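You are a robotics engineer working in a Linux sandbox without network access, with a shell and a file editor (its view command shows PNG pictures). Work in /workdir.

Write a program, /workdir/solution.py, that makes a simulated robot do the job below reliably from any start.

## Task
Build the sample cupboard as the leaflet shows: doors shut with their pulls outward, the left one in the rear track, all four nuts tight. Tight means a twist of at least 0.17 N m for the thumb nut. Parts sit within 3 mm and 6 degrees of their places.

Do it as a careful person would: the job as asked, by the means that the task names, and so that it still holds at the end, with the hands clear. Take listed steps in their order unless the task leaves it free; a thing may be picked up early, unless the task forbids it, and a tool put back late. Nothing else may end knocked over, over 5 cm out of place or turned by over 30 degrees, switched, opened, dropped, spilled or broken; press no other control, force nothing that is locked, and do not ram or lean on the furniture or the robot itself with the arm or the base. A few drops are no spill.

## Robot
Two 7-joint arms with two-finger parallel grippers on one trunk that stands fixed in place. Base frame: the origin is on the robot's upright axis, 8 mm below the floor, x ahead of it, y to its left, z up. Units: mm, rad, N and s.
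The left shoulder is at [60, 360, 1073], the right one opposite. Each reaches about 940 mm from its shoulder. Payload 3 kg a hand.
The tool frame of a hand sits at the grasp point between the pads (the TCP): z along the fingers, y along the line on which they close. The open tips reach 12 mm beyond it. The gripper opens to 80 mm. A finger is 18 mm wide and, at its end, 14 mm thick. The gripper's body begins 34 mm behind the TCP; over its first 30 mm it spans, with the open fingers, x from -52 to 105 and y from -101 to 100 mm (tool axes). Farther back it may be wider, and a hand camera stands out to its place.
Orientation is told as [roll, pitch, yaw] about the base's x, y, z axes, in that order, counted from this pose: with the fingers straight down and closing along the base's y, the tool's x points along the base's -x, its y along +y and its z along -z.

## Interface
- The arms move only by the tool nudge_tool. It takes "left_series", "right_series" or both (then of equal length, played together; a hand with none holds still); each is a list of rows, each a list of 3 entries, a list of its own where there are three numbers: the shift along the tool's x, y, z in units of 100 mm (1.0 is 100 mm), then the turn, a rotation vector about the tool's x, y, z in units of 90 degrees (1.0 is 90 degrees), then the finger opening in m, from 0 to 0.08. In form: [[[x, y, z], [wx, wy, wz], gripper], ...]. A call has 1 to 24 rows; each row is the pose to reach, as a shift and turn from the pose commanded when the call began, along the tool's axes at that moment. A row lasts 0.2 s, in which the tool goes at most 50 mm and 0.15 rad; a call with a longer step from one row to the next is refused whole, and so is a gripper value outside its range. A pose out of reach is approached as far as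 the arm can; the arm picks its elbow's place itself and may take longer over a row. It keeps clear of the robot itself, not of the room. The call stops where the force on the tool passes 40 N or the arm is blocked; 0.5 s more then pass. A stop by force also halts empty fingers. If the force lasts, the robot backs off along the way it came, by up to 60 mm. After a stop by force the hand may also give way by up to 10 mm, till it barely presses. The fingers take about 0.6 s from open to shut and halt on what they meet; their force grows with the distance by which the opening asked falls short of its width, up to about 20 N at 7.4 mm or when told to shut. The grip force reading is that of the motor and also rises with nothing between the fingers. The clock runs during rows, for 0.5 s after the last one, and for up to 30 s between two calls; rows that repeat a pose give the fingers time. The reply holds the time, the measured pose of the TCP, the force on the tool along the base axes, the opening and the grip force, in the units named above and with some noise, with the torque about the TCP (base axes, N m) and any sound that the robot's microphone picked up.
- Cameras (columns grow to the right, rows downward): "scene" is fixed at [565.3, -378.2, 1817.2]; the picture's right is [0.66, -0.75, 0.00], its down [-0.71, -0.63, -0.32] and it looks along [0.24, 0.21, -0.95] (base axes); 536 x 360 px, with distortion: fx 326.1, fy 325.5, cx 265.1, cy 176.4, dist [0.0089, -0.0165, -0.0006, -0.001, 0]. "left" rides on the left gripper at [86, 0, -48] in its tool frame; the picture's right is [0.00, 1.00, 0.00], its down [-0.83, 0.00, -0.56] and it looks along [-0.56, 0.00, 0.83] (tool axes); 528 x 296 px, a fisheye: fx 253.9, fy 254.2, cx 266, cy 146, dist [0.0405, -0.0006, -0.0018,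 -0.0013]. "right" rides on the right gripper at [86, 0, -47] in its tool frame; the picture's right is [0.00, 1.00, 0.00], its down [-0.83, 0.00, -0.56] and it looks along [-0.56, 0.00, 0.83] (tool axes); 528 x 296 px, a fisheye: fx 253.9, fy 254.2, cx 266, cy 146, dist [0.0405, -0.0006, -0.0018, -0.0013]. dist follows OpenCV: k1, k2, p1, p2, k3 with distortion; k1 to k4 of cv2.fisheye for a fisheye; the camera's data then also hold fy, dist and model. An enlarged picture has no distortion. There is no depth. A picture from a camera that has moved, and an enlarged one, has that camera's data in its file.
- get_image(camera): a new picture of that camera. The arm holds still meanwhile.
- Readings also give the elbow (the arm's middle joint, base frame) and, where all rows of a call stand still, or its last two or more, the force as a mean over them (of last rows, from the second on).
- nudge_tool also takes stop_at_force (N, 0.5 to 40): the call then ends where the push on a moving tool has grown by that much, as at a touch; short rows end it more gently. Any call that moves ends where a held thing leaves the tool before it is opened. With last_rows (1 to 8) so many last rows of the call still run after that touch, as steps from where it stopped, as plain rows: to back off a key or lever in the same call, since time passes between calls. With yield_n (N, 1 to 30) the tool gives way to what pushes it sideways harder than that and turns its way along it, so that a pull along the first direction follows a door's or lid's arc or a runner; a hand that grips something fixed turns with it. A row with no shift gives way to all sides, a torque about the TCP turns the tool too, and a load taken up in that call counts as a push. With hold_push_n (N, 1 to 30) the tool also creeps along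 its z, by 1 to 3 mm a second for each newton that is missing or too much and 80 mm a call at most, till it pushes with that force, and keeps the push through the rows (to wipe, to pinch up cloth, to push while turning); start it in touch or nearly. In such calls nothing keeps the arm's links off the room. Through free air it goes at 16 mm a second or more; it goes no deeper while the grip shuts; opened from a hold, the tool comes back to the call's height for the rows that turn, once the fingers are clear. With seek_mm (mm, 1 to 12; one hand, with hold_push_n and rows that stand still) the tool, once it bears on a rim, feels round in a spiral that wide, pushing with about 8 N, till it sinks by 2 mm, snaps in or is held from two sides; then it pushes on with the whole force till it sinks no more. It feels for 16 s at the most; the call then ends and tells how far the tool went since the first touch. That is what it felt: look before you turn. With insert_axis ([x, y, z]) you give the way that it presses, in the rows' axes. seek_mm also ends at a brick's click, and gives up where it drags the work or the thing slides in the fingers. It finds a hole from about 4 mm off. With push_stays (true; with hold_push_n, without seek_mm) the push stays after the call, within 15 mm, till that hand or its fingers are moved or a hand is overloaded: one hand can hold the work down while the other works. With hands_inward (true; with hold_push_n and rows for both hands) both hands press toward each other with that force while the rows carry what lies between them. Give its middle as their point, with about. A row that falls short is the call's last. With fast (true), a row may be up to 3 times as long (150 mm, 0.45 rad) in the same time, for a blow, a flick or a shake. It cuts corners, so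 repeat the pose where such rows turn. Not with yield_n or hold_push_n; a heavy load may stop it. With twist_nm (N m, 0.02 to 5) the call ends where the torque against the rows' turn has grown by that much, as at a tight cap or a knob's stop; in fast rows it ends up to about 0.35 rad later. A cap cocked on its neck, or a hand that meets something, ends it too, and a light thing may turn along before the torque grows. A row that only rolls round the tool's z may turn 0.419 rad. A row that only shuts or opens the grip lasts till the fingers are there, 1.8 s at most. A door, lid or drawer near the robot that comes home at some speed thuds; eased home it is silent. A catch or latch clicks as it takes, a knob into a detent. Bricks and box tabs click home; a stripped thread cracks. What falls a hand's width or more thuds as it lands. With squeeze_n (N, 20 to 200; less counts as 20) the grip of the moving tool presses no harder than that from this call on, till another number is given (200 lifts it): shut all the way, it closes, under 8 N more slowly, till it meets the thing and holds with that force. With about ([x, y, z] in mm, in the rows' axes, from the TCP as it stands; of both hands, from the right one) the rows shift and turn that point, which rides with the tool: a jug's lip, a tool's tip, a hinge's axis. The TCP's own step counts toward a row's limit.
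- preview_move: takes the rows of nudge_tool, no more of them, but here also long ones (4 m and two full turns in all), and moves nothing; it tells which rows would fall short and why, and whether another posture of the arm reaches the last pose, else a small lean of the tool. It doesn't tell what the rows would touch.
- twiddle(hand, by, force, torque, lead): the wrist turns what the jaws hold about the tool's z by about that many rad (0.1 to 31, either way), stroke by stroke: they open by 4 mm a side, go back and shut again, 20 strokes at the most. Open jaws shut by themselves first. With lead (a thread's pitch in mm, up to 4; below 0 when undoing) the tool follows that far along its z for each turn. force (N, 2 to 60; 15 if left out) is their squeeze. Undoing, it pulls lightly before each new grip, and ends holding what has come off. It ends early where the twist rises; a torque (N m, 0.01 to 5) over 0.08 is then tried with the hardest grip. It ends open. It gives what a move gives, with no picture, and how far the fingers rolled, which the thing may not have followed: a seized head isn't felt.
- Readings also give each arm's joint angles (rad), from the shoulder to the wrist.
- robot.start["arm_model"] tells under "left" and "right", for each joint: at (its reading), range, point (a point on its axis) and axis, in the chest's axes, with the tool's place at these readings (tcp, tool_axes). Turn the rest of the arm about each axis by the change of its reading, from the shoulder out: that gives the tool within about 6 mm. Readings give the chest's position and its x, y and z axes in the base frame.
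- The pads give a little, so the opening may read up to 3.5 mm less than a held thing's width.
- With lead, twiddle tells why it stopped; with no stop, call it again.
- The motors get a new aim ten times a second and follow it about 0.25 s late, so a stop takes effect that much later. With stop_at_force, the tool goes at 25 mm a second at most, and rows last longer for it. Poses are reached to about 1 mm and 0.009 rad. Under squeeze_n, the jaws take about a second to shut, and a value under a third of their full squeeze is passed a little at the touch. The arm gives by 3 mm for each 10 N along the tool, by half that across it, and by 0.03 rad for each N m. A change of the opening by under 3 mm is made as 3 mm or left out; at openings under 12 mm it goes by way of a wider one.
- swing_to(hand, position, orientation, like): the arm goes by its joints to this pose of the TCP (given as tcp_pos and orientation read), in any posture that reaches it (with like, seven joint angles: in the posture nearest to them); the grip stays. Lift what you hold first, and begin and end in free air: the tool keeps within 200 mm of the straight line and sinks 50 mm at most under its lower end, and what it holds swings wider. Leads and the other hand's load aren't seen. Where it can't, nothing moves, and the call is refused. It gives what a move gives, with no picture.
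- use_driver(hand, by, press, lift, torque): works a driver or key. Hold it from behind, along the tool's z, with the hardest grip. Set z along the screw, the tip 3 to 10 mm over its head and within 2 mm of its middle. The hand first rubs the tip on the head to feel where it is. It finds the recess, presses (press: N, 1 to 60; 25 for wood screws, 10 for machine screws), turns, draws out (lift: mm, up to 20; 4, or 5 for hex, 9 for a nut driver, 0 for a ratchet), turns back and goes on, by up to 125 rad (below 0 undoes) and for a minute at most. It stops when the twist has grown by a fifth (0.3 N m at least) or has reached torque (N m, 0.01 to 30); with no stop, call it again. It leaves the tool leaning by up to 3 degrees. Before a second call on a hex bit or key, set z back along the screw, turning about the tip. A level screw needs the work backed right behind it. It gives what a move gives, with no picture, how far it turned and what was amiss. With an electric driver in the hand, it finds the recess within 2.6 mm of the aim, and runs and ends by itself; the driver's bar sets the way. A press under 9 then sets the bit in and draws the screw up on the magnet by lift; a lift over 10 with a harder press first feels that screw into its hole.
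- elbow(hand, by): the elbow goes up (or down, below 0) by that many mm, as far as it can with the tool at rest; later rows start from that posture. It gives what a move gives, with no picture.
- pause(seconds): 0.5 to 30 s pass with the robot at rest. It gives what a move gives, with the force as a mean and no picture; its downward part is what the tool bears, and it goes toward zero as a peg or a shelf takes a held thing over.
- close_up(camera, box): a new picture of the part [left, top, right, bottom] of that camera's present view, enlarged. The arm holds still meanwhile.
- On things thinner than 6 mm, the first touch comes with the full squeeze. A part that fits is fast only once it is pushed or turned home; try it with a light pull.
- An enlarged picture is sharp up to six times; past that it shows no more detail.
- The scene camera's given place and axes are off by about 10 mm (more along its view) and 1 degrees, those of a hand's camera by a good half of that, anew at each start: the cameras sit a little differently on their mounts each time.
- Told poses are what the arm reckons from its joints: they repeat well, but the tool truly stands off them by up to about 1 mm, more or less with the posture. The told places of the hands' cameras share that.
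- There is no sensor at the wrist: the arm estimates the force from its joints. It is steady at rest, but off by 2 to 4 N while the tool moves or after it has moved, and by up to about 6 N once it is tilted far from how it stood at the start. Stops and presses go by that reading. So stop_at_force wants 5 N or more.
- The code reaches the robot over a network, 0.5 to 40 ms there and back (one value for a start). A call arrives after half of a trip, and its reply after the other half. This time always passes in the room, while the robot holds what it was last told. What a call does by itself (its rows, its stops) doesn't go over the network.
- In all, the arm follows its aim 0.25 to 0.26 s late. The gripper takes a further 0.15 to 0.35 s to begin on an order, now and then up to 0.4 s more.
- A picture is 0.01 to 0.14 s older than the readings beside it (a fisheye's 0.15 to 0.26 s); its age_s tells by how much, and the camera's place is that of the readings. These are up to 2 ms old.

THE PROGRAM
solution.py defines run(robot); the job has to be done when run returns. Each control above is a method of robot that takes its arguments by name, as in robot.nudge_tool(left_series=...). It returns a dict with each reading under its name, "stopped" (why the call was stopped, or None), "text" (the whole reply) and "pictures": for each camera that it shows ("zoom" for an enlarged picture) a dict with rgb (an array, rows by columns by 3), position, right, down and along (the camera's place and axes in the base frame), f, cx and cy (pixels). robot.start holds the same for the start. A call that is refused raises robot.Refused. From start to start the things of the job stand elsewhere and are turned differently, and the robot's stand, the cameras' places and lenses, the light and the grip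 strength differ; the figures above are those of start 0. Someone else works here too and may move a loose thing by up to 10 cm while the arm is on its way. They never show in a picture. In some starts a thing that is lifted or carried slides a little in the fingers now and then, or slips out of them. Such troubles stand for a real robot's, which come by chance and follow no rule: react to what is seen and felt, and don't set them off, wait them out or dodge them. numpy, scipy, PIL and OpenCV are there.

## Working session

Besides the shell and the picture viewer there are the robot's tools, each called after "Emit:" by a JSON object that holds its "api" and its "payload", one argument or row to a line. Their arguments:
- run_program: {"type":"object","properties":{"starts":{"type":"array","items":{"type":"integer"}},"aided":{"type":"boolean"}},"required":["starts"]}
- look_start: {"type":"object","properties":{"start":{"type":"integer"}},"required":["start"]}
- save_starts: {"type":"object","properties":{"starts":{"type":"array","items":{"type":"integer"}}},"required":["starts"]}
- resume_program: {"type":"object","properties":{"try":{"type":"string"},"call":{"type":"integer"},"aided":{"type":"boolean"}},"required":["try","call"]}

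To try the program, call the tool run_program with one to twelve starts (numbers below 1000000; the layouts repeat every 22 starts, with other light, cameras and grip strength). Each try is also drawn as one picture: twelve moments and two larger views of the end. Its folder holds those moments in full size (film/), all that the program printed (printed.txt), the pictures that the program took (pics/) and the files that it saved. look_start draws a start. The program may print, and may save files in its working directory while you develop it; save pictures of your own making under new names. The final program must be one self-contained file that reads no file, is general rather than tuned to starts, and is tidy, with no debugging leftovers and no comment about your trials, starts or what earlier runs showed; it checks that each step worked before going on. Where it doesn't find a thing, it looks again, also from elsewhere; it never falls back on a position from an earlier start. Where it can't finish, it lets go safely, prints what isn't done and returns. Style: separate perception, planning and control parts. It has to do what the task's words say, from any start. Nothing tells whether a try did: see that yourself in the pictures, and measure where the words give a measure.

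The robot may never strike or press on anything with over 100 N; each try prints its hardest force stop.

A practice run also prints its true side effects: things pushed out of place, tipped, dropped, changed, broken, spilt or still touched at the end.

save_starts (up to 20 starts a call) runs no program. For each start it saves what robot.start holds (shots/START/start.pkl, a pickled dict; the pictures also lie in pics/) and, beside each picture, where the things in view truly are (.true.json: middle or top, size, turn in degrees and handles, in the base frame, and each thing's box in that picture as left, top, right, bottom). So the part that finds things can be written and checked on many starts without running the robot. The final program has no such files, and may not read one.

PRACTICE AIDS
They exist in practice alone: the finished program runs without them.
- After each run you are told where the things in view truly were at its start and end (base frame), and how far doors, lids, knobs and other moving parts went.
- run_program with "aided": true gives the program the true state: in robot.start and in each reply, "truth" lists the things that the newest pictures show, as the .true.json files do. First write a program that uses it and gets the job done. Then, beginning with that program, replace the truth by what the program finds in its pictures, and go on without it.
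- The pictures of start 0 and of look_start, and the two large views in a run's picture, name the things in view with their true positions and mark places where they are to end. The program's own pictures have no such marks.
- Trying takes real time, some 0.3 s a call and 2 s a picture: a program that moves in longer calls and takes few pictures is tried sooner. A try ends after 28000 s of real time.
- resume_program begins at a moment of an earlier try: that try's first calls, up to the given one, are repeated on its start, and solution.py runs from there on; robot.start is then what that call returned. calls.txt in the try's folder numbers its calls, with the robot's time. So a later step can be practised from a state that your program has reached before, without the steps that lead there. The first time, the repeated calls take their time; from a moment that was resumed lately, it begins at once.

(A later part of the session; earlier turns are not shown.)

```bash
cd /workdir && ls src && wc -l src/* && ls runs | tail -15 && ls runs/044_start242 | head -30 && cat build.py
```

```text
00_head.py
10_shapes.py
12_robot.py
14_solids.py
16_cupboard.py
20_vision.py
30_search.py
32_fallen.py
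40_plan.py
50_control.py
52_mover.py
54_survey.py
56_fitter.py
60_job.py
   126 src/00_head.py
   252 src/10_shapes.py
    80 src/12_robot.py
    41 src/14_solids.py
   175 src/16_cupboard.py
   334 src/20_vision.py
   275 src/30_search.py
   213 src/32_fallen.py
   636 src/40_plan.py
   229 src/50_control.py
    52 src/52_mover.py
   207 src/54_survey.py
   225 src/56_fitter.py
   169 src/60_job.py
  3014 total
041_start227
042_start227
043_start227
044_start233
044_start234
044_start235
044_start236
044_start237
044_start238
044_start239
044_start240
044_start241
044_start242
044_start243
044_start244
calls.txt
dbg.txt
facing_0779.pkl
facing_0783.pkl
film
film.png
inspect_0279.pkl
inspect_0335.pkl
inspect_0385.pkl
inspect_0438.pkl
inspect_0487.pkl
inspect_0530.pkl
inspect_0571.pkl
inspect_0622.pkl
inspect_0636.pkl
inspect_0686.pkl
inspect_0730.pkl
inspect_0770.pkl
inspect_0830.pkl
inspect_0867.pkl
inspect_0967.pkl
inspect_1009.pkl
inspect_1105.pkl
job_0084.pkl
job_0279.pkl
job_0335.pkl
job_0385.pkl
job_0438.pkl
job_0487.pkl
job_0530.pkl
"""python3 build.py [final | resume PKL]"""
import sys,glob,os
text=''.join(open(f).read() for f in sorted(glob.glob('/workdir/src/*.py')))
if sys.argv[1:2]==['final']:
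    text=''.join(l for l in text.splitlines(True) if not l.rstrip().endswith('#DBG'))
else:
    text+='\n\nRESUME=%r\n'%(os.path.abspath(sys.argv[2]) if sys.argv[1:2]==['resume'] else None)+'DROPS=%r\n'%(sys.argv[sys.argv.index('drops')+1:] if 'drops' in sys.argv else [])+open('/workdir/dev/hooks.py').read()
compile(text,'solution.py','exec'); open('/workdir/solution.py','w').write(text); print(len(text.splitlines()),'lines')
```

```bash
cd /workdir && diff -r /tmp/src_044 src
```

```text
diff -r /tmp/src_044/40_plan.py src/40_plan.py
140a141,148
>     def way_out(self, tool, least):
>         """The stops from tool to where the arm can travel, if any: straight up and, if need be, a little aside."""
>         for reach, bearing in [(0, 0), *itertools.product((6, 15), even_turns(8))]:
>             above = self.clear_above(at(reach * np.cos(bearing), reach * np.sin(bearing)) @ tool, least)
>             if above is not None:
>                 return [raised(tool, (above - tool)[2, 3]), above] if reach else [above]
>         return []
> 
diff -r /tmp/src_044/52_mover.py src/52_mover.py
39,40c39,43
<         above = self.alone(arm).clear_above(tool, least)
<         if above is None:
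---
>         stops = self.alone(arm).way_out(tool, least)
>         if stops:
>             self.make_way(arm, [tool, *stops, *then])
>             self.go(arm, stops[-1])
>         if not (stops and arm.follow(stops[:-1])):
42,43d44
<         self.make_way(arm, [tool, above, *then])
<         self.go(arm, above)
46,48c47,49
<         """Goes straight up till the arm can travel."""
<         above = self.alone(arm).clear_above(arm.aim, least)
<         if above is None or not arm.move(above, 15):
---
>         """Goes up till the arm can travel."""
>         stops = self.alone(arm).way_out(arm.aim, least)
>         if not (stops and all(arm.move(stop, 15) for stop in stops)):
```

```bash
cd /workdir && cat src/00_head.py src/16_cupboard.py src/52_mover.py
```

```text
"""Builds the sample cupboard with two arms.

The file has five parts: geometry, the kit's shapes, perception, planning and
control; the job at its end ties them together. Units are mm, rad, N and s.
A pose is a 4 x 4 matrix; unless said otherwise it is given in the base frame.
"""
import itertools
import random
from contextlib import suppress
from dataclasses import dataclass, field, replace
from functools import cache, cached_property, partial

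import cv2
import numpy as np
from scipy.spatial import cKDTree
from scipy.spatial.transform import Rotation

# ======================================================================
# Geometry
# ======================================================================

UP = np.array([0.0, 0.0, 1.0])
SIDES = ("left", "right")
FINGERS_DOWN = np.diag([-1.0, 1.0, -1.0, 1.0])


def pose(shift=(0, 0, 0), turn=(0, 0, 0)):
    """The pose with this position and rotation vector."""
    out = np.eye(4)
    out[:3, :3] = cv2.Rodrigues(np.array(turn, float))[0]
    out[:3, 3] = shift
    return out


def at(x=0.0, y=0.0, z=0.0, yaw=0.0):
    return pose((x, y, z), (0, 0, yaw))


def along(point, z, y):
    """A pose at a point, with these axes."""
    frame = pose(point)
    frame[:3, :3] = np.array([np.cross(y, z), y, z]).T
    return frame


def raised(frame, height):
    return at(z=height) @ frame


def inverse(frame):
    out = np.eye(4)
    out[:3, :3] = frame[:3, :3].T
    out[:3, 3] = -frame[:3, :3].T @ frame[:3, 3]
    return out


def apply(frame, points):
    return np.asarray(points, float) @ frame[:3, :3].T + frame[:3, 3]


def turn_of(frame):
    return Rotation.from_matrix(frame[:3, :3]).as_rotvec()


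def yaw_of(frame):
    return np.arctan2(frame[1, 0], frame[0, 0])


def tilt_of(frame):
    return np.arccos(np.clip(frame[2, 2], -1, 1))


def upright(frame):
    return at(*frame[:3, 3], yaw=yaw_of(frame))


def wrap(angle, period=2 * np.pi):
    return (angle + period / 2) % period - period / 2


def even_turns(count):
    return tuple(2 * np.pi * k / count for k in range(count))


def unit(vectors):
    return vectors / (np.linalg.norm(vectors, axis=-1, keepdims=True) + 1e-12)


def step_between(start, end):
    """Shift and turn from one pose to another, along the first one's axes."""
    relative = inverse(start) @ end
    return np.r_[relative[:3, 3], turn_of(relative)]


def stepped(frame, step):
    return frame @ pose(step[:3], step[3:])


def distance(start, end):
    """How far two poses are apart: (mm, rad)."""
    step = step_between(start, end)
    return np.linalg.norm(step[:3]), np.linalg.norm(step[3:])


def between(start, end, length, angle):
    """Poses on the straight way to end, no farther apart than length and angle."""
    step = step_between(start, end)
    count = int(max(1, np.ceil(np.linalg.norm(step[:3]) / length),
                    np.ceil(np.linalg.norm(step[3:]) / angle)))
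    return [stepped(start, step * k / count) for k in range(1, count + 1)]


def without(things, *unwanted):
    return [thing for thing in things if thing not in unwanted]


def placed(frame, position):
    """The same orientation at another position."""
    return at(*(position - frame[:3, 3])) @ frame


def spun(frame, yaw):
    """The pose turned on the spot about the upright."""
    return placed(at(yaw=yaw) @ frame, frame[:3, 3])


# ======================================================================
# The cupboard and the workplace
# ======================================================================

SAG = 15.0              # how far a part may have slid down in the fingers
THREAD = 6.5            # how far a nut is screwed down its rod
TOLERANCE = (2.7, 0.1)  # how far a fitted part may be off its place, and turned


class Trouble(Exception):
    """A step didn't work out."""


class Missing(Trouble):
    """A part isn't where it should be."""

    def __init__(self, part, how="isn't where it was"):
        super().__init__(f"the {part.shape.name} {how}")
        self.part = part


class Slipped(Missing):
    """A part has left the fingers."""


@dataclass(eq=False)
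class Seat:
    """A part's place on the base.

    depth is how far the part goes down in its close fit, and posts are the seats
    of the posts whose slots guide it. It goes down slide mm along its x from its
    place, and is let go drop mm over it.
    """
    name: str
    shape: Shape
    pose: np.ndarray
    depth: float
    posts: tuple = ()
    slide: float = 0.0
    drop: float = 0.0

    @property
    def hover(self):
        """The height, a little over the rods, at which the part waits to be measured."""
        return ROD_TIP + 12 + SAG - self.pose[2, 3]


CORNERS = ("rear left", "rear right", "front left", "front right")
POST_SEATS = [Seat(f"{name} post", POST, at(x + 0.3 * np.sign(x), y + 0.3 * np.sign(y), FLOOR), 14, drop=8)
              for name, (x, y) in zip(CORNERS, ROD_PLACES)]
BACK_SEAT = Seat("back panel", BACK, at(0, 55, FLOOR), POST_HEIGHT, tuple(POST_SEATS[:2]))
SIDE_SEATS = [Seat(f"{name} side panel", SIDE, at(135 * s, 0, FLOOR, -s * np.pi / 2), POST_HEIGHT,
                   tuple(POST_SEATS[k::2]), drop=10) for k, (name, s) in enumerate(zip(SIDES, SIGNS))]
DIVIDER_SEAT = Seat("divider", DIVIDER, at(0, -0.8, FLOOR, np.pi / 2), 15)
SHELF_SEAT = Seat("shelf", SHELF, at(0, 0, FLOOR + 68.3), POST_HEIGHT - 68.3, drop=11)
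DOOR_SEATS = [Seat("left door", DOOR, at(-57.8, -49.2, FLOOR + 2), 18, slide=4),
              Seat("right door", DOOR, at(57.8, -60.8, FLOOR + 2, np.pi), 18, slide=4)]
TOP_SEAT = Seat("top", TOP, at(0, 0, FLOOR + POST_HEIGHT), ROD_TIP - FLOOR - POST_HEIGHT)
NUT_SEATS = [Seat(f"{name} nut", NUT, at(x, y, ROOF), ROD_TIP - ROOF, drop=THREAD - 0.5)
             for name, (x, y) in zip(CORNERS, ROD_PLACES)]
STEPS = [POST_SEATS, [BACK_SEAT], SIDE_SEATS, [DIVIDER_SEAT], [SHELF_SEAT],
         DOOR_SEATS[:1], DOOR_SEATS[1:], [TOP_SEAT], NUT_SEATS]


def is_in_place(part, frame, play=0.0):
    """Whether a part that is seen at frame is at its supposed pose, or up to play mm over it."""
    if frame is None:
        return False
    miss = apply(frame, part.shape.middle) - part.middle
    miss[2] -= np.clip(miss[2], 0, play)
    return np.linalg.norm(miss) < TOLERANCE[0] and distance(part.pose, frame)[1] < TOLERANCE[1]


TABLE = Shape("table", [block((0, 900), (-2500, 0), (-40, -1))])
WALL = Shape("wall", [block((-900, 900), (-12, 100), (-700, 1200))])
CLUTTER = Shape("clutter", [block((0, 900), (-900, -35), (0, 60))])


class Scene:
    """What is known of the things on the table."""

    def __init__(self, base):
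        self.base = base
        self.table = base.pose[2, 3]
        self.room = []          # the table, the wall at its left end and whatever lies right of the kit
        self.fixtures = []      # things that are no part of the cupboard
        self.loose = []         # parts that are still to go in
        self.fitted = {}        # the part in each seat

    @property
    def cupboard(self):
        return [self.base, *self.fitted.values()]

    @property
    def things(self):
        return [*self.cupboard, *self.loose, *self.fixtures]

    @property
    def obstacles(self):
        return self.things + self.room

    @property
    def corner(self):
        """The table's front left corner, x pointing to its back."""
        return self.room[0].pose

    @property
    def extent(self):
        """The corners of all the things."""
        return np.concatenate([thing.corners for thing in self.things])

    def furnish(self, corner):
        """Sets up the room round the kit; to the right of it, the table isn't known to be free."""
        right = apply(inverse(corner), self.extent)[:, 1].min()
        self.room = [Body(TABLE, corner), Body(WALL, corner), Body(CLUTTER, corner @ at(y=right))]

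    def edge_gap(self, body):
        """How far a body keeps from the table's front edge."""
        return apply(inverse(self.corner), body.corners)[:, 0].min()

    def is_over_base(self, body):
        return self.base.spans(body.middle)

    def is_on_table(self, body):
        """Whether a body stands upright on the bare table."""
        return body.pose[2, 3] < self.table + 4

    def spots_round(self, point, reach):
        """A grid of points a little over the table, and over the cupboard once that has its top."""
        shifts = itertools.product(range(-reach, reach + 1, 30), repeat=2)
        spots = (np.r_[point[:2] + shift, self.table + 20] for shift in shifts)
        return np.array([spot + ROOF * UP * (TOP_SEAT in self.fitted and self.base.spans(spot))
                         for spot in spots if self.room[0].spans(spot)])

    def spare(self, shape):
        return [part for part in self.loose if part.shape is shape]

    def fit(self, seat, part):
        self.loose.remove(part)
        self.fitted[seat] = part

    def unfit(self, seat, frame):
        """Takes note that the part for a seat isn't in it, but at frame."""
        self.loose.append(self.fitted.pop(seat))
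        self.loose[-1].pose = frame

    def group_of(self, body):
        """The bodies that move with this one; the first carries the others."""
        groups = [[carrier, *[part for part in self.loose if carrier.carries(part)]]
                  for carrier in self.fixtures if carrier.shape in (RACK, STAND)]
        return next((group for group in [self.cupboard, *groups] if body in group), [body])

    def note(self, body, frame):
        """Takes note that a body is at frame; its group has slid along with it."""
        group = self.group_of(body)
        shift = frame @ inverse(body.pose)
        if body is not group[0]:
            shift = at(*frame[:2, 3], yaw=yaw_of(shift)) @ at(*-body.pose[:2, 3])
        for member in group:
            member.pose = shift @ member.pose
        body.pose = frame

    def place_of(self, seat):
        """The pose in which a part goes down into its seat."""
        place = self.base.pose @ seat.pose
        if not seat.posts:
            return place
        mouths = []
        for post in (self.fitted[post_seat] for post_seat in seat.posts):
            slots = [(10.4 * x, 10.4 * y, POST_HEIGHT) for x, y in ((1, 0), (0, 1), (-1, 0), (0, -1))]
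            mouths.append(min(apply(inverse(place) @ post.pose, slots), key=lambda mouth: abs(mouth[0])))
        middle, run = np.mean(mouths, axis=0), mouths[1] - mouths[0]
        return place @ at(*middle[:2], yaw=np.arctan(run[1] / run[0]))


class Mover:
    """Takes the arms about the scene on free ways."""

    def __init__(self, link, scene):
        self.link, self.scene = link, scene

    def space(self, arm, others_tools=(None,), arm_gap=ARM_GAP):
        """Where the arm can go while the other one stands as it does, or at any of these poses."""
        other = self.link.other(arm)
        return Space(arm, without(self.scene.obstacles, arm.part, other.part), arm.opening or arm.gap, arm.load,
                     [body for tool in others_tools for body in other.bodies(tool)], arm_gap)

    def alone(self, arm):
        return self.space(arm, ()).admitting(arm.aim)

    def try_to_go(self, arm, goal):
        """Goes there if there is a free way, and tells whether there was."""
        route = self.space(arm).admitting(arm.aim).route(arm.aim, goal)
        return route is not None and arm.travel(route)

    def go(self, arm, *goals):
        """Goes to the first of the goals that it has a way to; the other arm makes way if need be."""
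        other = self.link.other(arm)
        for home in [None, *other.homes]:
            if (home is None or self.try_to_go(other, home)) and any(self.try_to_go(arm, goal) for goal in goals):
                return
        raise Trouble(f"the {arm.side} arm has no free way")

    def park(self, arm):
        self.go(arm, *arm.homes)

    def make_way(self, arm, tools):
        """Takes the other arm back, as far as it takes to be well clear of this one at all these poses."""
        other, bodies = self.link.other(arm), [body for tool in tools for body in arm.bodies(tool)]
        self.go(other, *sorted(other.homes, key=lambda home: -clearance(bodies, other.bodies(home), 3 * ARM_GAP)))

    def go_over(self, arm, tool, least, then=()):
        """Goes to at least so high over a pose, with the other arm clear of it and of the poses after."""
        stops = self.alone(arm).way_out(tool, least)
        if stops:
            self.make_way(arm, [tool, *stops, *then])
            self.go(arm, stops[-1])
        if not (stops and arm.follow(stops[:-1])):
            raise Trouble(f"the {arm.side} hand has no room to come down")

    def rise(self, arm, least=0.0):
        """Goes up till the arm can travel."""
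        stops = self.alone(arm).way_out(arm.aim, least)
        if not (stops and all(arm.move(stop, 15) for stop in stops)):
            raise Trouble(f"the {arm.side} hand can't rise")
```

```bash
cd /workdir && cat src/56_fitter.py src/60_job.py
```

```text
# ======================================================================
# Handling the parts
# ======================================================================

TOUCH = 6.0             # the push that counts as a touch
DRAG = 12.0             # the push that a part may need to slide
SEARCH_RADII = (0.8, 1.4, 2.0)      # how far round its aim a part feels for its seat, attempt by attempt
TWISTS = (0.3, 0.3, 0.21)           # asked of a nut for each THREAD of turning; the last is for fingers that slip on it
PITCH = 1.0
NUT_GRIP = 16.0         # the TCP's height over the top at which the pads hold a nut all the way down
STROKE = 2.8            # how far the hand turns one way while it screws


class Fitter:
    """Takes parts up, sets them down and puts them into their seats."""

    def __init__(self, scout):
        self.scout, self.mover, self.link, self.scene = scout, scout.mover, scout.link, scout.scene

    def grasp(self, transfer):
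        arm, part, handling = transfer.arm, transfer.part, HANDLING[transfer.part.shape]
        dbg("take", part.shape.name, arm.side, round(transfer.cost, 2), ps(transfer.pick @ FINGERS_DOWN), round((transfer.grasp @ at(z=PAD_MIDDLE))[2, 3] - handling.levels[0]))  #DBG
        arm.opening = handling.opening
        arm.errand = pick, put = [transfer.approach(0), transfer.goal @ transfer.grasp]
        self.mover.go_over(arm, transfer.approach(LOOKOUT), 0, [pick, raised(put, 150)])
        self.scout.measure(part, arm.look(part.corners))
        if not (arm.move(transfer.approach(45), 15) and arm.move(transfer.approach(0), 5, stop_at_force=DRAG)):
            raise Trouble(f"the fingers met something over the {part.shape.name}")
        arm.set_fingers(0)
        dbg("  gripped", arm.gap, arm.force)  #DBG
        if not (NUT.height if is_fallen(part) else handling.thickness) - 4 < arm.gap < handling.thickness + 5:
            raise Missing(part, "isn't between the fingers")
        arm.part, arm.hold = part, inverse(transfer.grasp)
        arm.origin = min((part.pose @ flip for flip in flips_of(part.shape)),
                         key=lambda frame: distance(frame, arm.aim @ arm.hold)[1])

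    def straighten(self, arm, lean):
        """Takes the lean out of a hand that holds a far panel, which draws the rack a little nearer."""
        angle = -np.clip(lean, *span(2 * RACK_PLAY / WRIST_TO_TCP))
        if abs(angle) > 0.01:
            goal = arm.aim @ at(z=-WRIST_TO_TCP) @ pose(turn=(angle, 0, 0)) @ at(z=WRIST_TO_TCP)
            goal = raised(goal, (arm.aim - goal)[2, 3])
            self.scene.note(arm.part, placed(arm.part.pose, (goal @ arm.hold)[:3, 3]))
            arm.origin = arm.part.pose
            arm.move(goal, 4, stop_at_force=2 * DRAG)

    def take(self, transfer):
        arm, lift = transfer.arm, HANDLING[transfer.part.shape].lift
        self.grasp(transfer)
        if self.scene.group_of(transfer.part)[0].shape is RACK:
            self.straighten(arm, transfer.lean)
        if not arm.move(raised(arm.aim, lift), 5, stop_at_force=2 * DRAG):
            raise Trouble(f"the {arm.part.shape.name} doesn't come free")
        dbg("  lifted", arm.gap, arm.force)  #DBG
        self.mover.rise(arm)

    def let_go(self, arm, part, place):
        """Leaves the part at that pose."""
        arm.errand, arm.part, part.pose = [], None, place
        arm.set_fingers(HANDLING[part.shape].thickness + 14)
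        self.mover.rise(arm, 30)

    def set_down(self, arm, place):
        """Sets the held part on the table, or back into its slot or on its peg."""
        socket = HANDLING[arm.part.shape].socket
        self.mover.go_over(arm, place @ inverse(arm.hold), socket + SAG)
        if socket:
            self.enter(arm, place, socket, SEARCH_RADII[1])
        self.sink(arm, place, pushes=[DRAG])
        arm.move(placed(arm.aim, arm.tool[:3, 3] + UP))
        self.let_go(arm, arm.part, place)

    def shift(self, transfer):
        """Takes a part to another spot, where it settles."""
        self.take(transfer)
        self.set_down(transfer.arm, transfer.goal)
        transfer.part.pose = transfer.outcome.pose

    def free(self, arm):
        """Gets a hand empty and clear of all things, from wherever it is."""
        if not arm.part:
            arm.set_fingers(arm.opening or min(WIDE_OPEN, arm.gap + 14))
        self.mover.rise(arm)
        if arm.part:
            self.set_down(arm, arm.origin)

    def draw_base(self, transfer):
        """Slides the base over the table with whatever stands on it; by the top, it is lifted so as not to tip."""
        arm, part, base = transfer.arm, transfer.part, self.scene.base
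        self.grasp(transfer)
        arm.part, goal = None, transfer.goal @ transfer.grasp
        stops = [arm.aim, raised(goal, 1)] if part is base else [arm.aim, raised(arm.aim, 5), raised(goal, 5), goal]
        way = [frame for leg in zip(stops, stops[1:]) for frame in between(*leg, 5, 0.02)]
        arrived = arm.follow(way, stop_at_force=2 * DRAG)
        there = arm.tool @ arm.hold @ inverse(part.pose) @ base.pose
        self.scene.note(base, at(*there[:2, 3], self.scene.table, yaw_of(there)))
        self.let_go(arm, part, part.pose)
        if not arrived:
            raise Trouble("the base was held up on its way")

    def present(self, transfer, seat):
        """Brings the held part over its seat and measures it there; gives the pose in which it goes down."""
        def nearest():
            place = self.scene.place_of(seat) @ at(seat.slide)
            if not seat.shape.symmetry:
                return place @ at(yaw=yaw_of(inverse(place) @ arm.part.pose))
            return min((place @ at(yaw=yaw) for yaw in even_turns(seat.shape.symmetry)),
                       key=lambda turned: distance(turned, arm.part.pose)[1])

        arm = transfer.arm
        self.mover.go(arm, *[raised(transfer.goal, seat.hover + extra) @ inverse(arm.hold) for extra in (4, 16)])
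        self.scout.sight(arm, seat, [raised(nearest(), height) @ inverse(arm.hold) for height in (0, seat.hover / 2)])
        return nearest()

    def align(self, arm, goal):
        """Brings the held part's foot to a pose, as near as the arm's steps allow; tells whether the way was free."""
        if not arm.move(goal @ inverse(arm.hold), 5, stop_at_force=DRAG):
            return False
        for _ in range(3):
            lag = (arm.exact_tool() - arm.aim)[:2, 3]
            miss = (goal - arm.part.pose)[:2, 3]
            dbg("  align", miss, lag)  #DBG
            if np.linalg.norm(miss) < 0.55:
                break
            arm.move(at(*(miss + lag.clip(-0.2, 0.2))) @ arm.aim)
        return True

    def enter(self, arm, place, mouth, radius):
        """Feels the part's foot into a close fit that begins mouth mm over its place; tells whether it went in."""
        angles = np.pi / 4 * np.array([0, 4, 2, 6, 1, 5, 3, 7])
        for shift in [(0, 0), *radius * np.c_[np.sin(angles), np.cos(angles)]]:
            if not self.align(arm, raised(place @ at(*shift), mouth + 3)):
                return False
            start = arm.aim
            arm.move(raised(start, -9), 1.0, stop_at_force=TOUCH)
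            dbg("  enter", np.round(shift, 1), round((arm.part.pose - place)[2, 3] - mouth, 1), arm.force)  #DBG
            if (arm.part.pose - place)[2, 3] < mouth - 2.5:
                return True
            arm.move(start, 3)
        return False

    def sink(self, arm, place, drop=0.0, pushes=(DRAG, 2 * DRAG)):
        """Lowers the part till it stands, or is drop mm over its place; tells whether it got there."""
        def height():
            return (arm.part.pose - place)[2, 3] - drop

        for push in pushes:
            arm.move(raised(arm.aim, (0 if drop else 2.5) - height()), 4, stop_at_force=push)
            if not drop:
                arm.move(raised(arm.aim, -4.5), 1.0, stop_at_force=push / 2)
            dbg("  sunk", round(height(), 1), arm.force, arm.moment)  #DBG
            if height() < 2:
                return True
        return False

    def lower(self, arm, seat, place, radius):
        """Takes the held part down into its seat; tells whether it got there."""
        part = arm.part
        if part.shape is POST and not self.enter(arm, place, ROD_TIP - FLOOR, 2 * radius):
            return False
        arm.move(placed(place, np.r_[place[:2, 3], part.pose[2, 3]]) @ inverse(arm.hold), 5)
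        if not (self.enter(arm, place, seat.depth, radius) and self.sink(arm, place, seat.drop)):
            return False
        if seat.slide:
            arm.move(raised(arm.aim, 2.5))
            arm.move(at(*(place @ at(-seat.slide) - part.pose)[:2, 3]) @ arm.aim, 1.0, stop_at_force=TOUCH)
        return True

    def insert(self, transfer, seat):
        """Takes a part to its seat. One that slips out over it may well have fallen into place."""
        arm, part, place = transfer.arm, transfer.part, transfer.goal @ at(seat.slide, 0, -seat.drop)
        self.take(transfer)
        try:
            for radius in SEARCH_RADII:
                place = self.present(transfer, seat)
                if self.lower(arm, seat, place, radius):
                    break
                dbg("TROUBLE lower")  #DBG
                self.mover.rise(arm)
            else:
                raise Trouble(f"the {seat.name} doesn't go in")
        except Slipped:
            if np.linalg.norm((part.pose - place)[:2, 3]) > 15:
                raise
        self.scene.fit(seat, part)
        self.let_go(arm, part, place @ at(-seat.slide))

    def reach_nut(self, arm, nut):
        """Brings the open fingers round a nut on its rod, at the start of a stroke; gives the stroke's poses."""
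        arm.opening = HANDLING[NUT].opening
        space = self.mover.space(arm, ())
        grips = [nut.pose @ at(0, 0, NUT_GRIP, yaw) @ FINGERS_DOWN for yaw in even_turns(12)]
        grip = min(grips, key=lambda frame: space.strain(frame, 1.0) + distance(frame, arm.aim)[1])
        stroke = space.stroke(grip, STROKE)
        self.mover.go_over(arm, stroke[0], 30, stroke[::4])
        if not arm.move(stroke[0], 5, stop_at_force=DRAG):
            raise Trouble("the fingers met something over a nut")
        return stroke[:arm.set_elbow(stroke[1:]) + 1]

    def screw(self, arm, start, room, twist):
        """Turns a nut through one stroke, slowly once it resists; tells whether it then withstood the twist twice."""
        arm.set_fingers(0)
        if abs(arm.gap - HANDLING[NUT].thickness) > 4:
            raise Trouble("a nut isn't between the fingers")
        step, turned, holds = STROKE_STEP, 0.0, 0
        while holds < 2:
            angles = np.arange(turned + step, room, step)
            if arm.follow([start @ at(z=PITCH * angle / (2 * np.pi), yaw=angle) for angle in angles], twist_nm=twist):
                return False
            before, turned = turned, yaw_of(inverse(start) @ arm.aim)
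            dbg("  twist", twist, round(turned, 2), nut_truth(arm))  #DBG
            step, holds = STROKE_STEP / 4, holds + 1 if turned - before < 0.08 else 0
        return True

    def tighten(self, arm, nut):
        """Screws a nut down its rod till it is tight."""
        start, *stroke = self.reach_nut(arm, nut)
        room = STROKE_STEP * (len(stroke) + 0.5)
        for twist in np.repeat(TWISTS, round(0.7 * THREAD / PITCH * 2 * np.pi / max(room, 1.0))):
            if self.screw(arm, start, room, float(twist)):
                return self.let_go(arm, nut, nut.pose)
            arm.wind_back(start, HANDLING[NUT].thickness + 10)
        raise Trouble("a nut doesn't get tight")


# ======================================================================
# The job
# ======================================================================

ATTEMPTS = 8


class Job:
    """Builds the cupboard in the leaflet's order."""

    def __init__(self, link, scene):
        self.scene, self.arms = scene, link.arms
        self.mover = Mover(link, scene)
        self.scout = Scout(self.mover)
        self.fitter = Fitter(self.scout)
        self.workplace = None   # where the base stood when room was made round it
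        self.cramped = False    # whether a nut was shut in then
        self.worker = None      # the arm that has fitted the last part
        self.entered = []       # the seats in which a part has been seen
        self.done = []          # the seats that are filled and checked

    def put_aside(self, part, seats, workplace):
        """Stands a part where it is out of the way and can be taken in its turn; tells whether that could be done."""
        for _ in range(4):
            transfer = plan_parking(self.arms, part, seats, workplace, self.scene)
            if not transfer:
                break
            dbg("aside", ps(part.pose), ps(transfer.goal))  #DBG
            self.fitter.shift(transfer)
            if not is_fallen(part):
                return True
        return False

    def make_room(self):
        """Draws the base to where both arms reach it, and moves the parts that it would shut in."""
        scene, movable, cramped = self.scene, self.scene.spare(NUT), False
        workplace = plan_workplace(self.arms, scene, movable)
        while nut := next((nut for nut in movable if is_in_the_way(nut, scene.base, workplace)
                           or not can_wait(self.arms, nut, NUT_SEATS, workplace, scene)), None):
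            movable.remove(nut)
            if not self.put_aside(nut, NUT_SEATS, workplace):
                workplace, cramped = plan_workplace(self.arms, scene, movable), not scene.fitted
        dbg("workplace", ps(scene.base.pose), ps(workplace))  #DBG
        transfer = plan_dragging(self.arms, scene, workplace)
        if transfer and distance(scene.base.pose, workplace)[0] > 10:
            self.scout.check_places(transfer.arm, scene.spare(NUT))
            self.fitter.draw_base(transfer)
        for seats in ([SHELF_SEAT], NUT_SEATS):
            for part in scene.spare(seats[0].shape):
                if not can_wait(self.arms, part, seats, scene.base.pose, scene):
                    self.put_aside(part, seats, scene.base.pose)
        self.workplace, self.cramped = scene.base.pose, cramped

    def lacks_room(self):
        """Room is made before the first post goes in and, if a nut was shut in, again once their stand is empty."""
        if self.scene.fitted:
            return self.cramped and len(self.scene.fitted) == len(self.done) == len(POST_SEATS)
        return self.workplace is None or distance(self.workplace, self.scene.base.pose)[0] > 20

    def fetch(self, part, seats):
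        """Puts a part aside that can't go to a seat from where it is; the cupboard may make way for its last nut."""
        scene = self.scene
        while not self.put_aside(part, seats, scene.base.pose):
            transfer = scene.loose == [part] and plan_retreat(self.arms, scene, part, seats[0])
            if not transfer:
                return False
            self.fitter.draw_base(transfer)
        return True

    def plan(self, seats, parts):
        """The seat that is hardest to fill, and the transfer to it; if need be, a part is set nearer first."""
        scene = self.scene
        for part in [None, *parts]:
            if part is None or self.fetch(part, seats):
                plans = plan_fittings(self.arms, seats, parts, scene.base.pose, scene.obstacles)
                if any(plans.values()):
                    return max((plan for plan in plans.items() if plan[1]), key=lambda plan: plan[1].cost)
        raise Trouble(f"no arm can bring the {seats[0].name} to its place")

    def fill(self, seats):
        """Puts a part into one of the seats; one that is astray goes first."""
        parts = self.scene.spare(seats[0].shape)
        single = [part for part in parts if len(self.scene.group_of(part)) == 1]
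        seat, transfer = self.plan(seats, list(filter(self.scene.is_over_base, parts)) or single or parts)
        dbg("==", seat.name)  #DBG
        if seat.shape is TOP and not self.scene.is_over_base(transfer.part):
            self.scout.check_facing(transfer.arm, transfer.part)
            seat, transfer = self.plan(seats, parts)
        self.worker = transfer.arm
        self.fitter.insert(transfer, seat)

    def check(self, seat):
        """Looks whether the part that was put into a seat sits right; if not, it counts as loose again."""
        part = self.scene.fitted[seat]
        play = THREAD + 1 if part.shape is NUT else 0.0
        found = self.scout.inspect(self.worker, part, play)
        if found is None:
            self.scene.unfit(seat, part.pose)
            raise Missing(part, "isn't in the cupboard")
        if not is_in_place(part, found, play):
            self.scene.unfit(seat, found)
            raise Trouble(f"the {seat.name} doesn't sit right")
        self.entered.append(seat)

    def finish(self, seat):
        """Checks the part that was put into a seat, and tightens it if it is a nut."""
        arm, part = self.worker, self.scene.fitted[seat]
        if seat not in self.entered:
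            self.check(seat)
        if part.shape is NUT:
            self.fitter.tighten(arm, part)
            if not is_in_place(part, self.scout.inspect(arm, part)):
                raise Trouble(f"the {seat.name} isn't down on the top")
        self.done.append(seat)

    def advance(self, seats):
        """Gets one more of a step's seats done, going on from where an earlier attempt ended."""
        if self.lacks_room():
            self.make_room()
        if len(self.scene.fitted) == len(self.done):
            self.fill(seats)
        self.finish(*without(self.scene.fitted, *self.done))

    def persist(self, seats):
        """Advances; after trouble it gets the hands clear, looks for what is missing and tries again."""
        trouble = None
        for arm in self.arms:
            arm.awkward.clear()
        for _ in range(ATTEMPTS):
            try:
                for arm in self.arms if trouble else ():
                    self.fitter.free(arm)
                if isinstance(trouble, Missing):
                    self.scout.search(trouble.part)
                return self.advance(seats)
            except Trouble as latest:
                dbg("TROUBLE", latest, where(latest))  #DBG
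                trouble = latest
            for arm in self.arms:
                arm.awkward += [] if isinstance(trouble, Missing) else arm.errand
                arm.errand = []
        raise trouble

    def build(self):
        for step in STEPS:
            while seats := without(step, *self.done):
                keep("job", job=self)  #DBG
                self.persist(seats)

    def withdraw(self):
        """Puts back what is held and takes the arms away."""
        for action, arm in itertools.product((self.fitter.free, self.mover.park), self.arms):
            with suppress(Trouble):
                action(arm)


def run(robot):
    link, job = Link(robot), None
    try:
        scene, looks = first_look(link)
        job = Job(link, scene)
        job.scout.survey(looks)
        job.build()
        print("The cupboard is built.")
    except Trouble as trouble:
        left = [seat.name for step in STEPS for seat in step if not job or seat not in job.done]
        print(f"Stopped, as {trouble}. Not done: {', '.join(left)}.")
    if job:
        job.withdraw()
```

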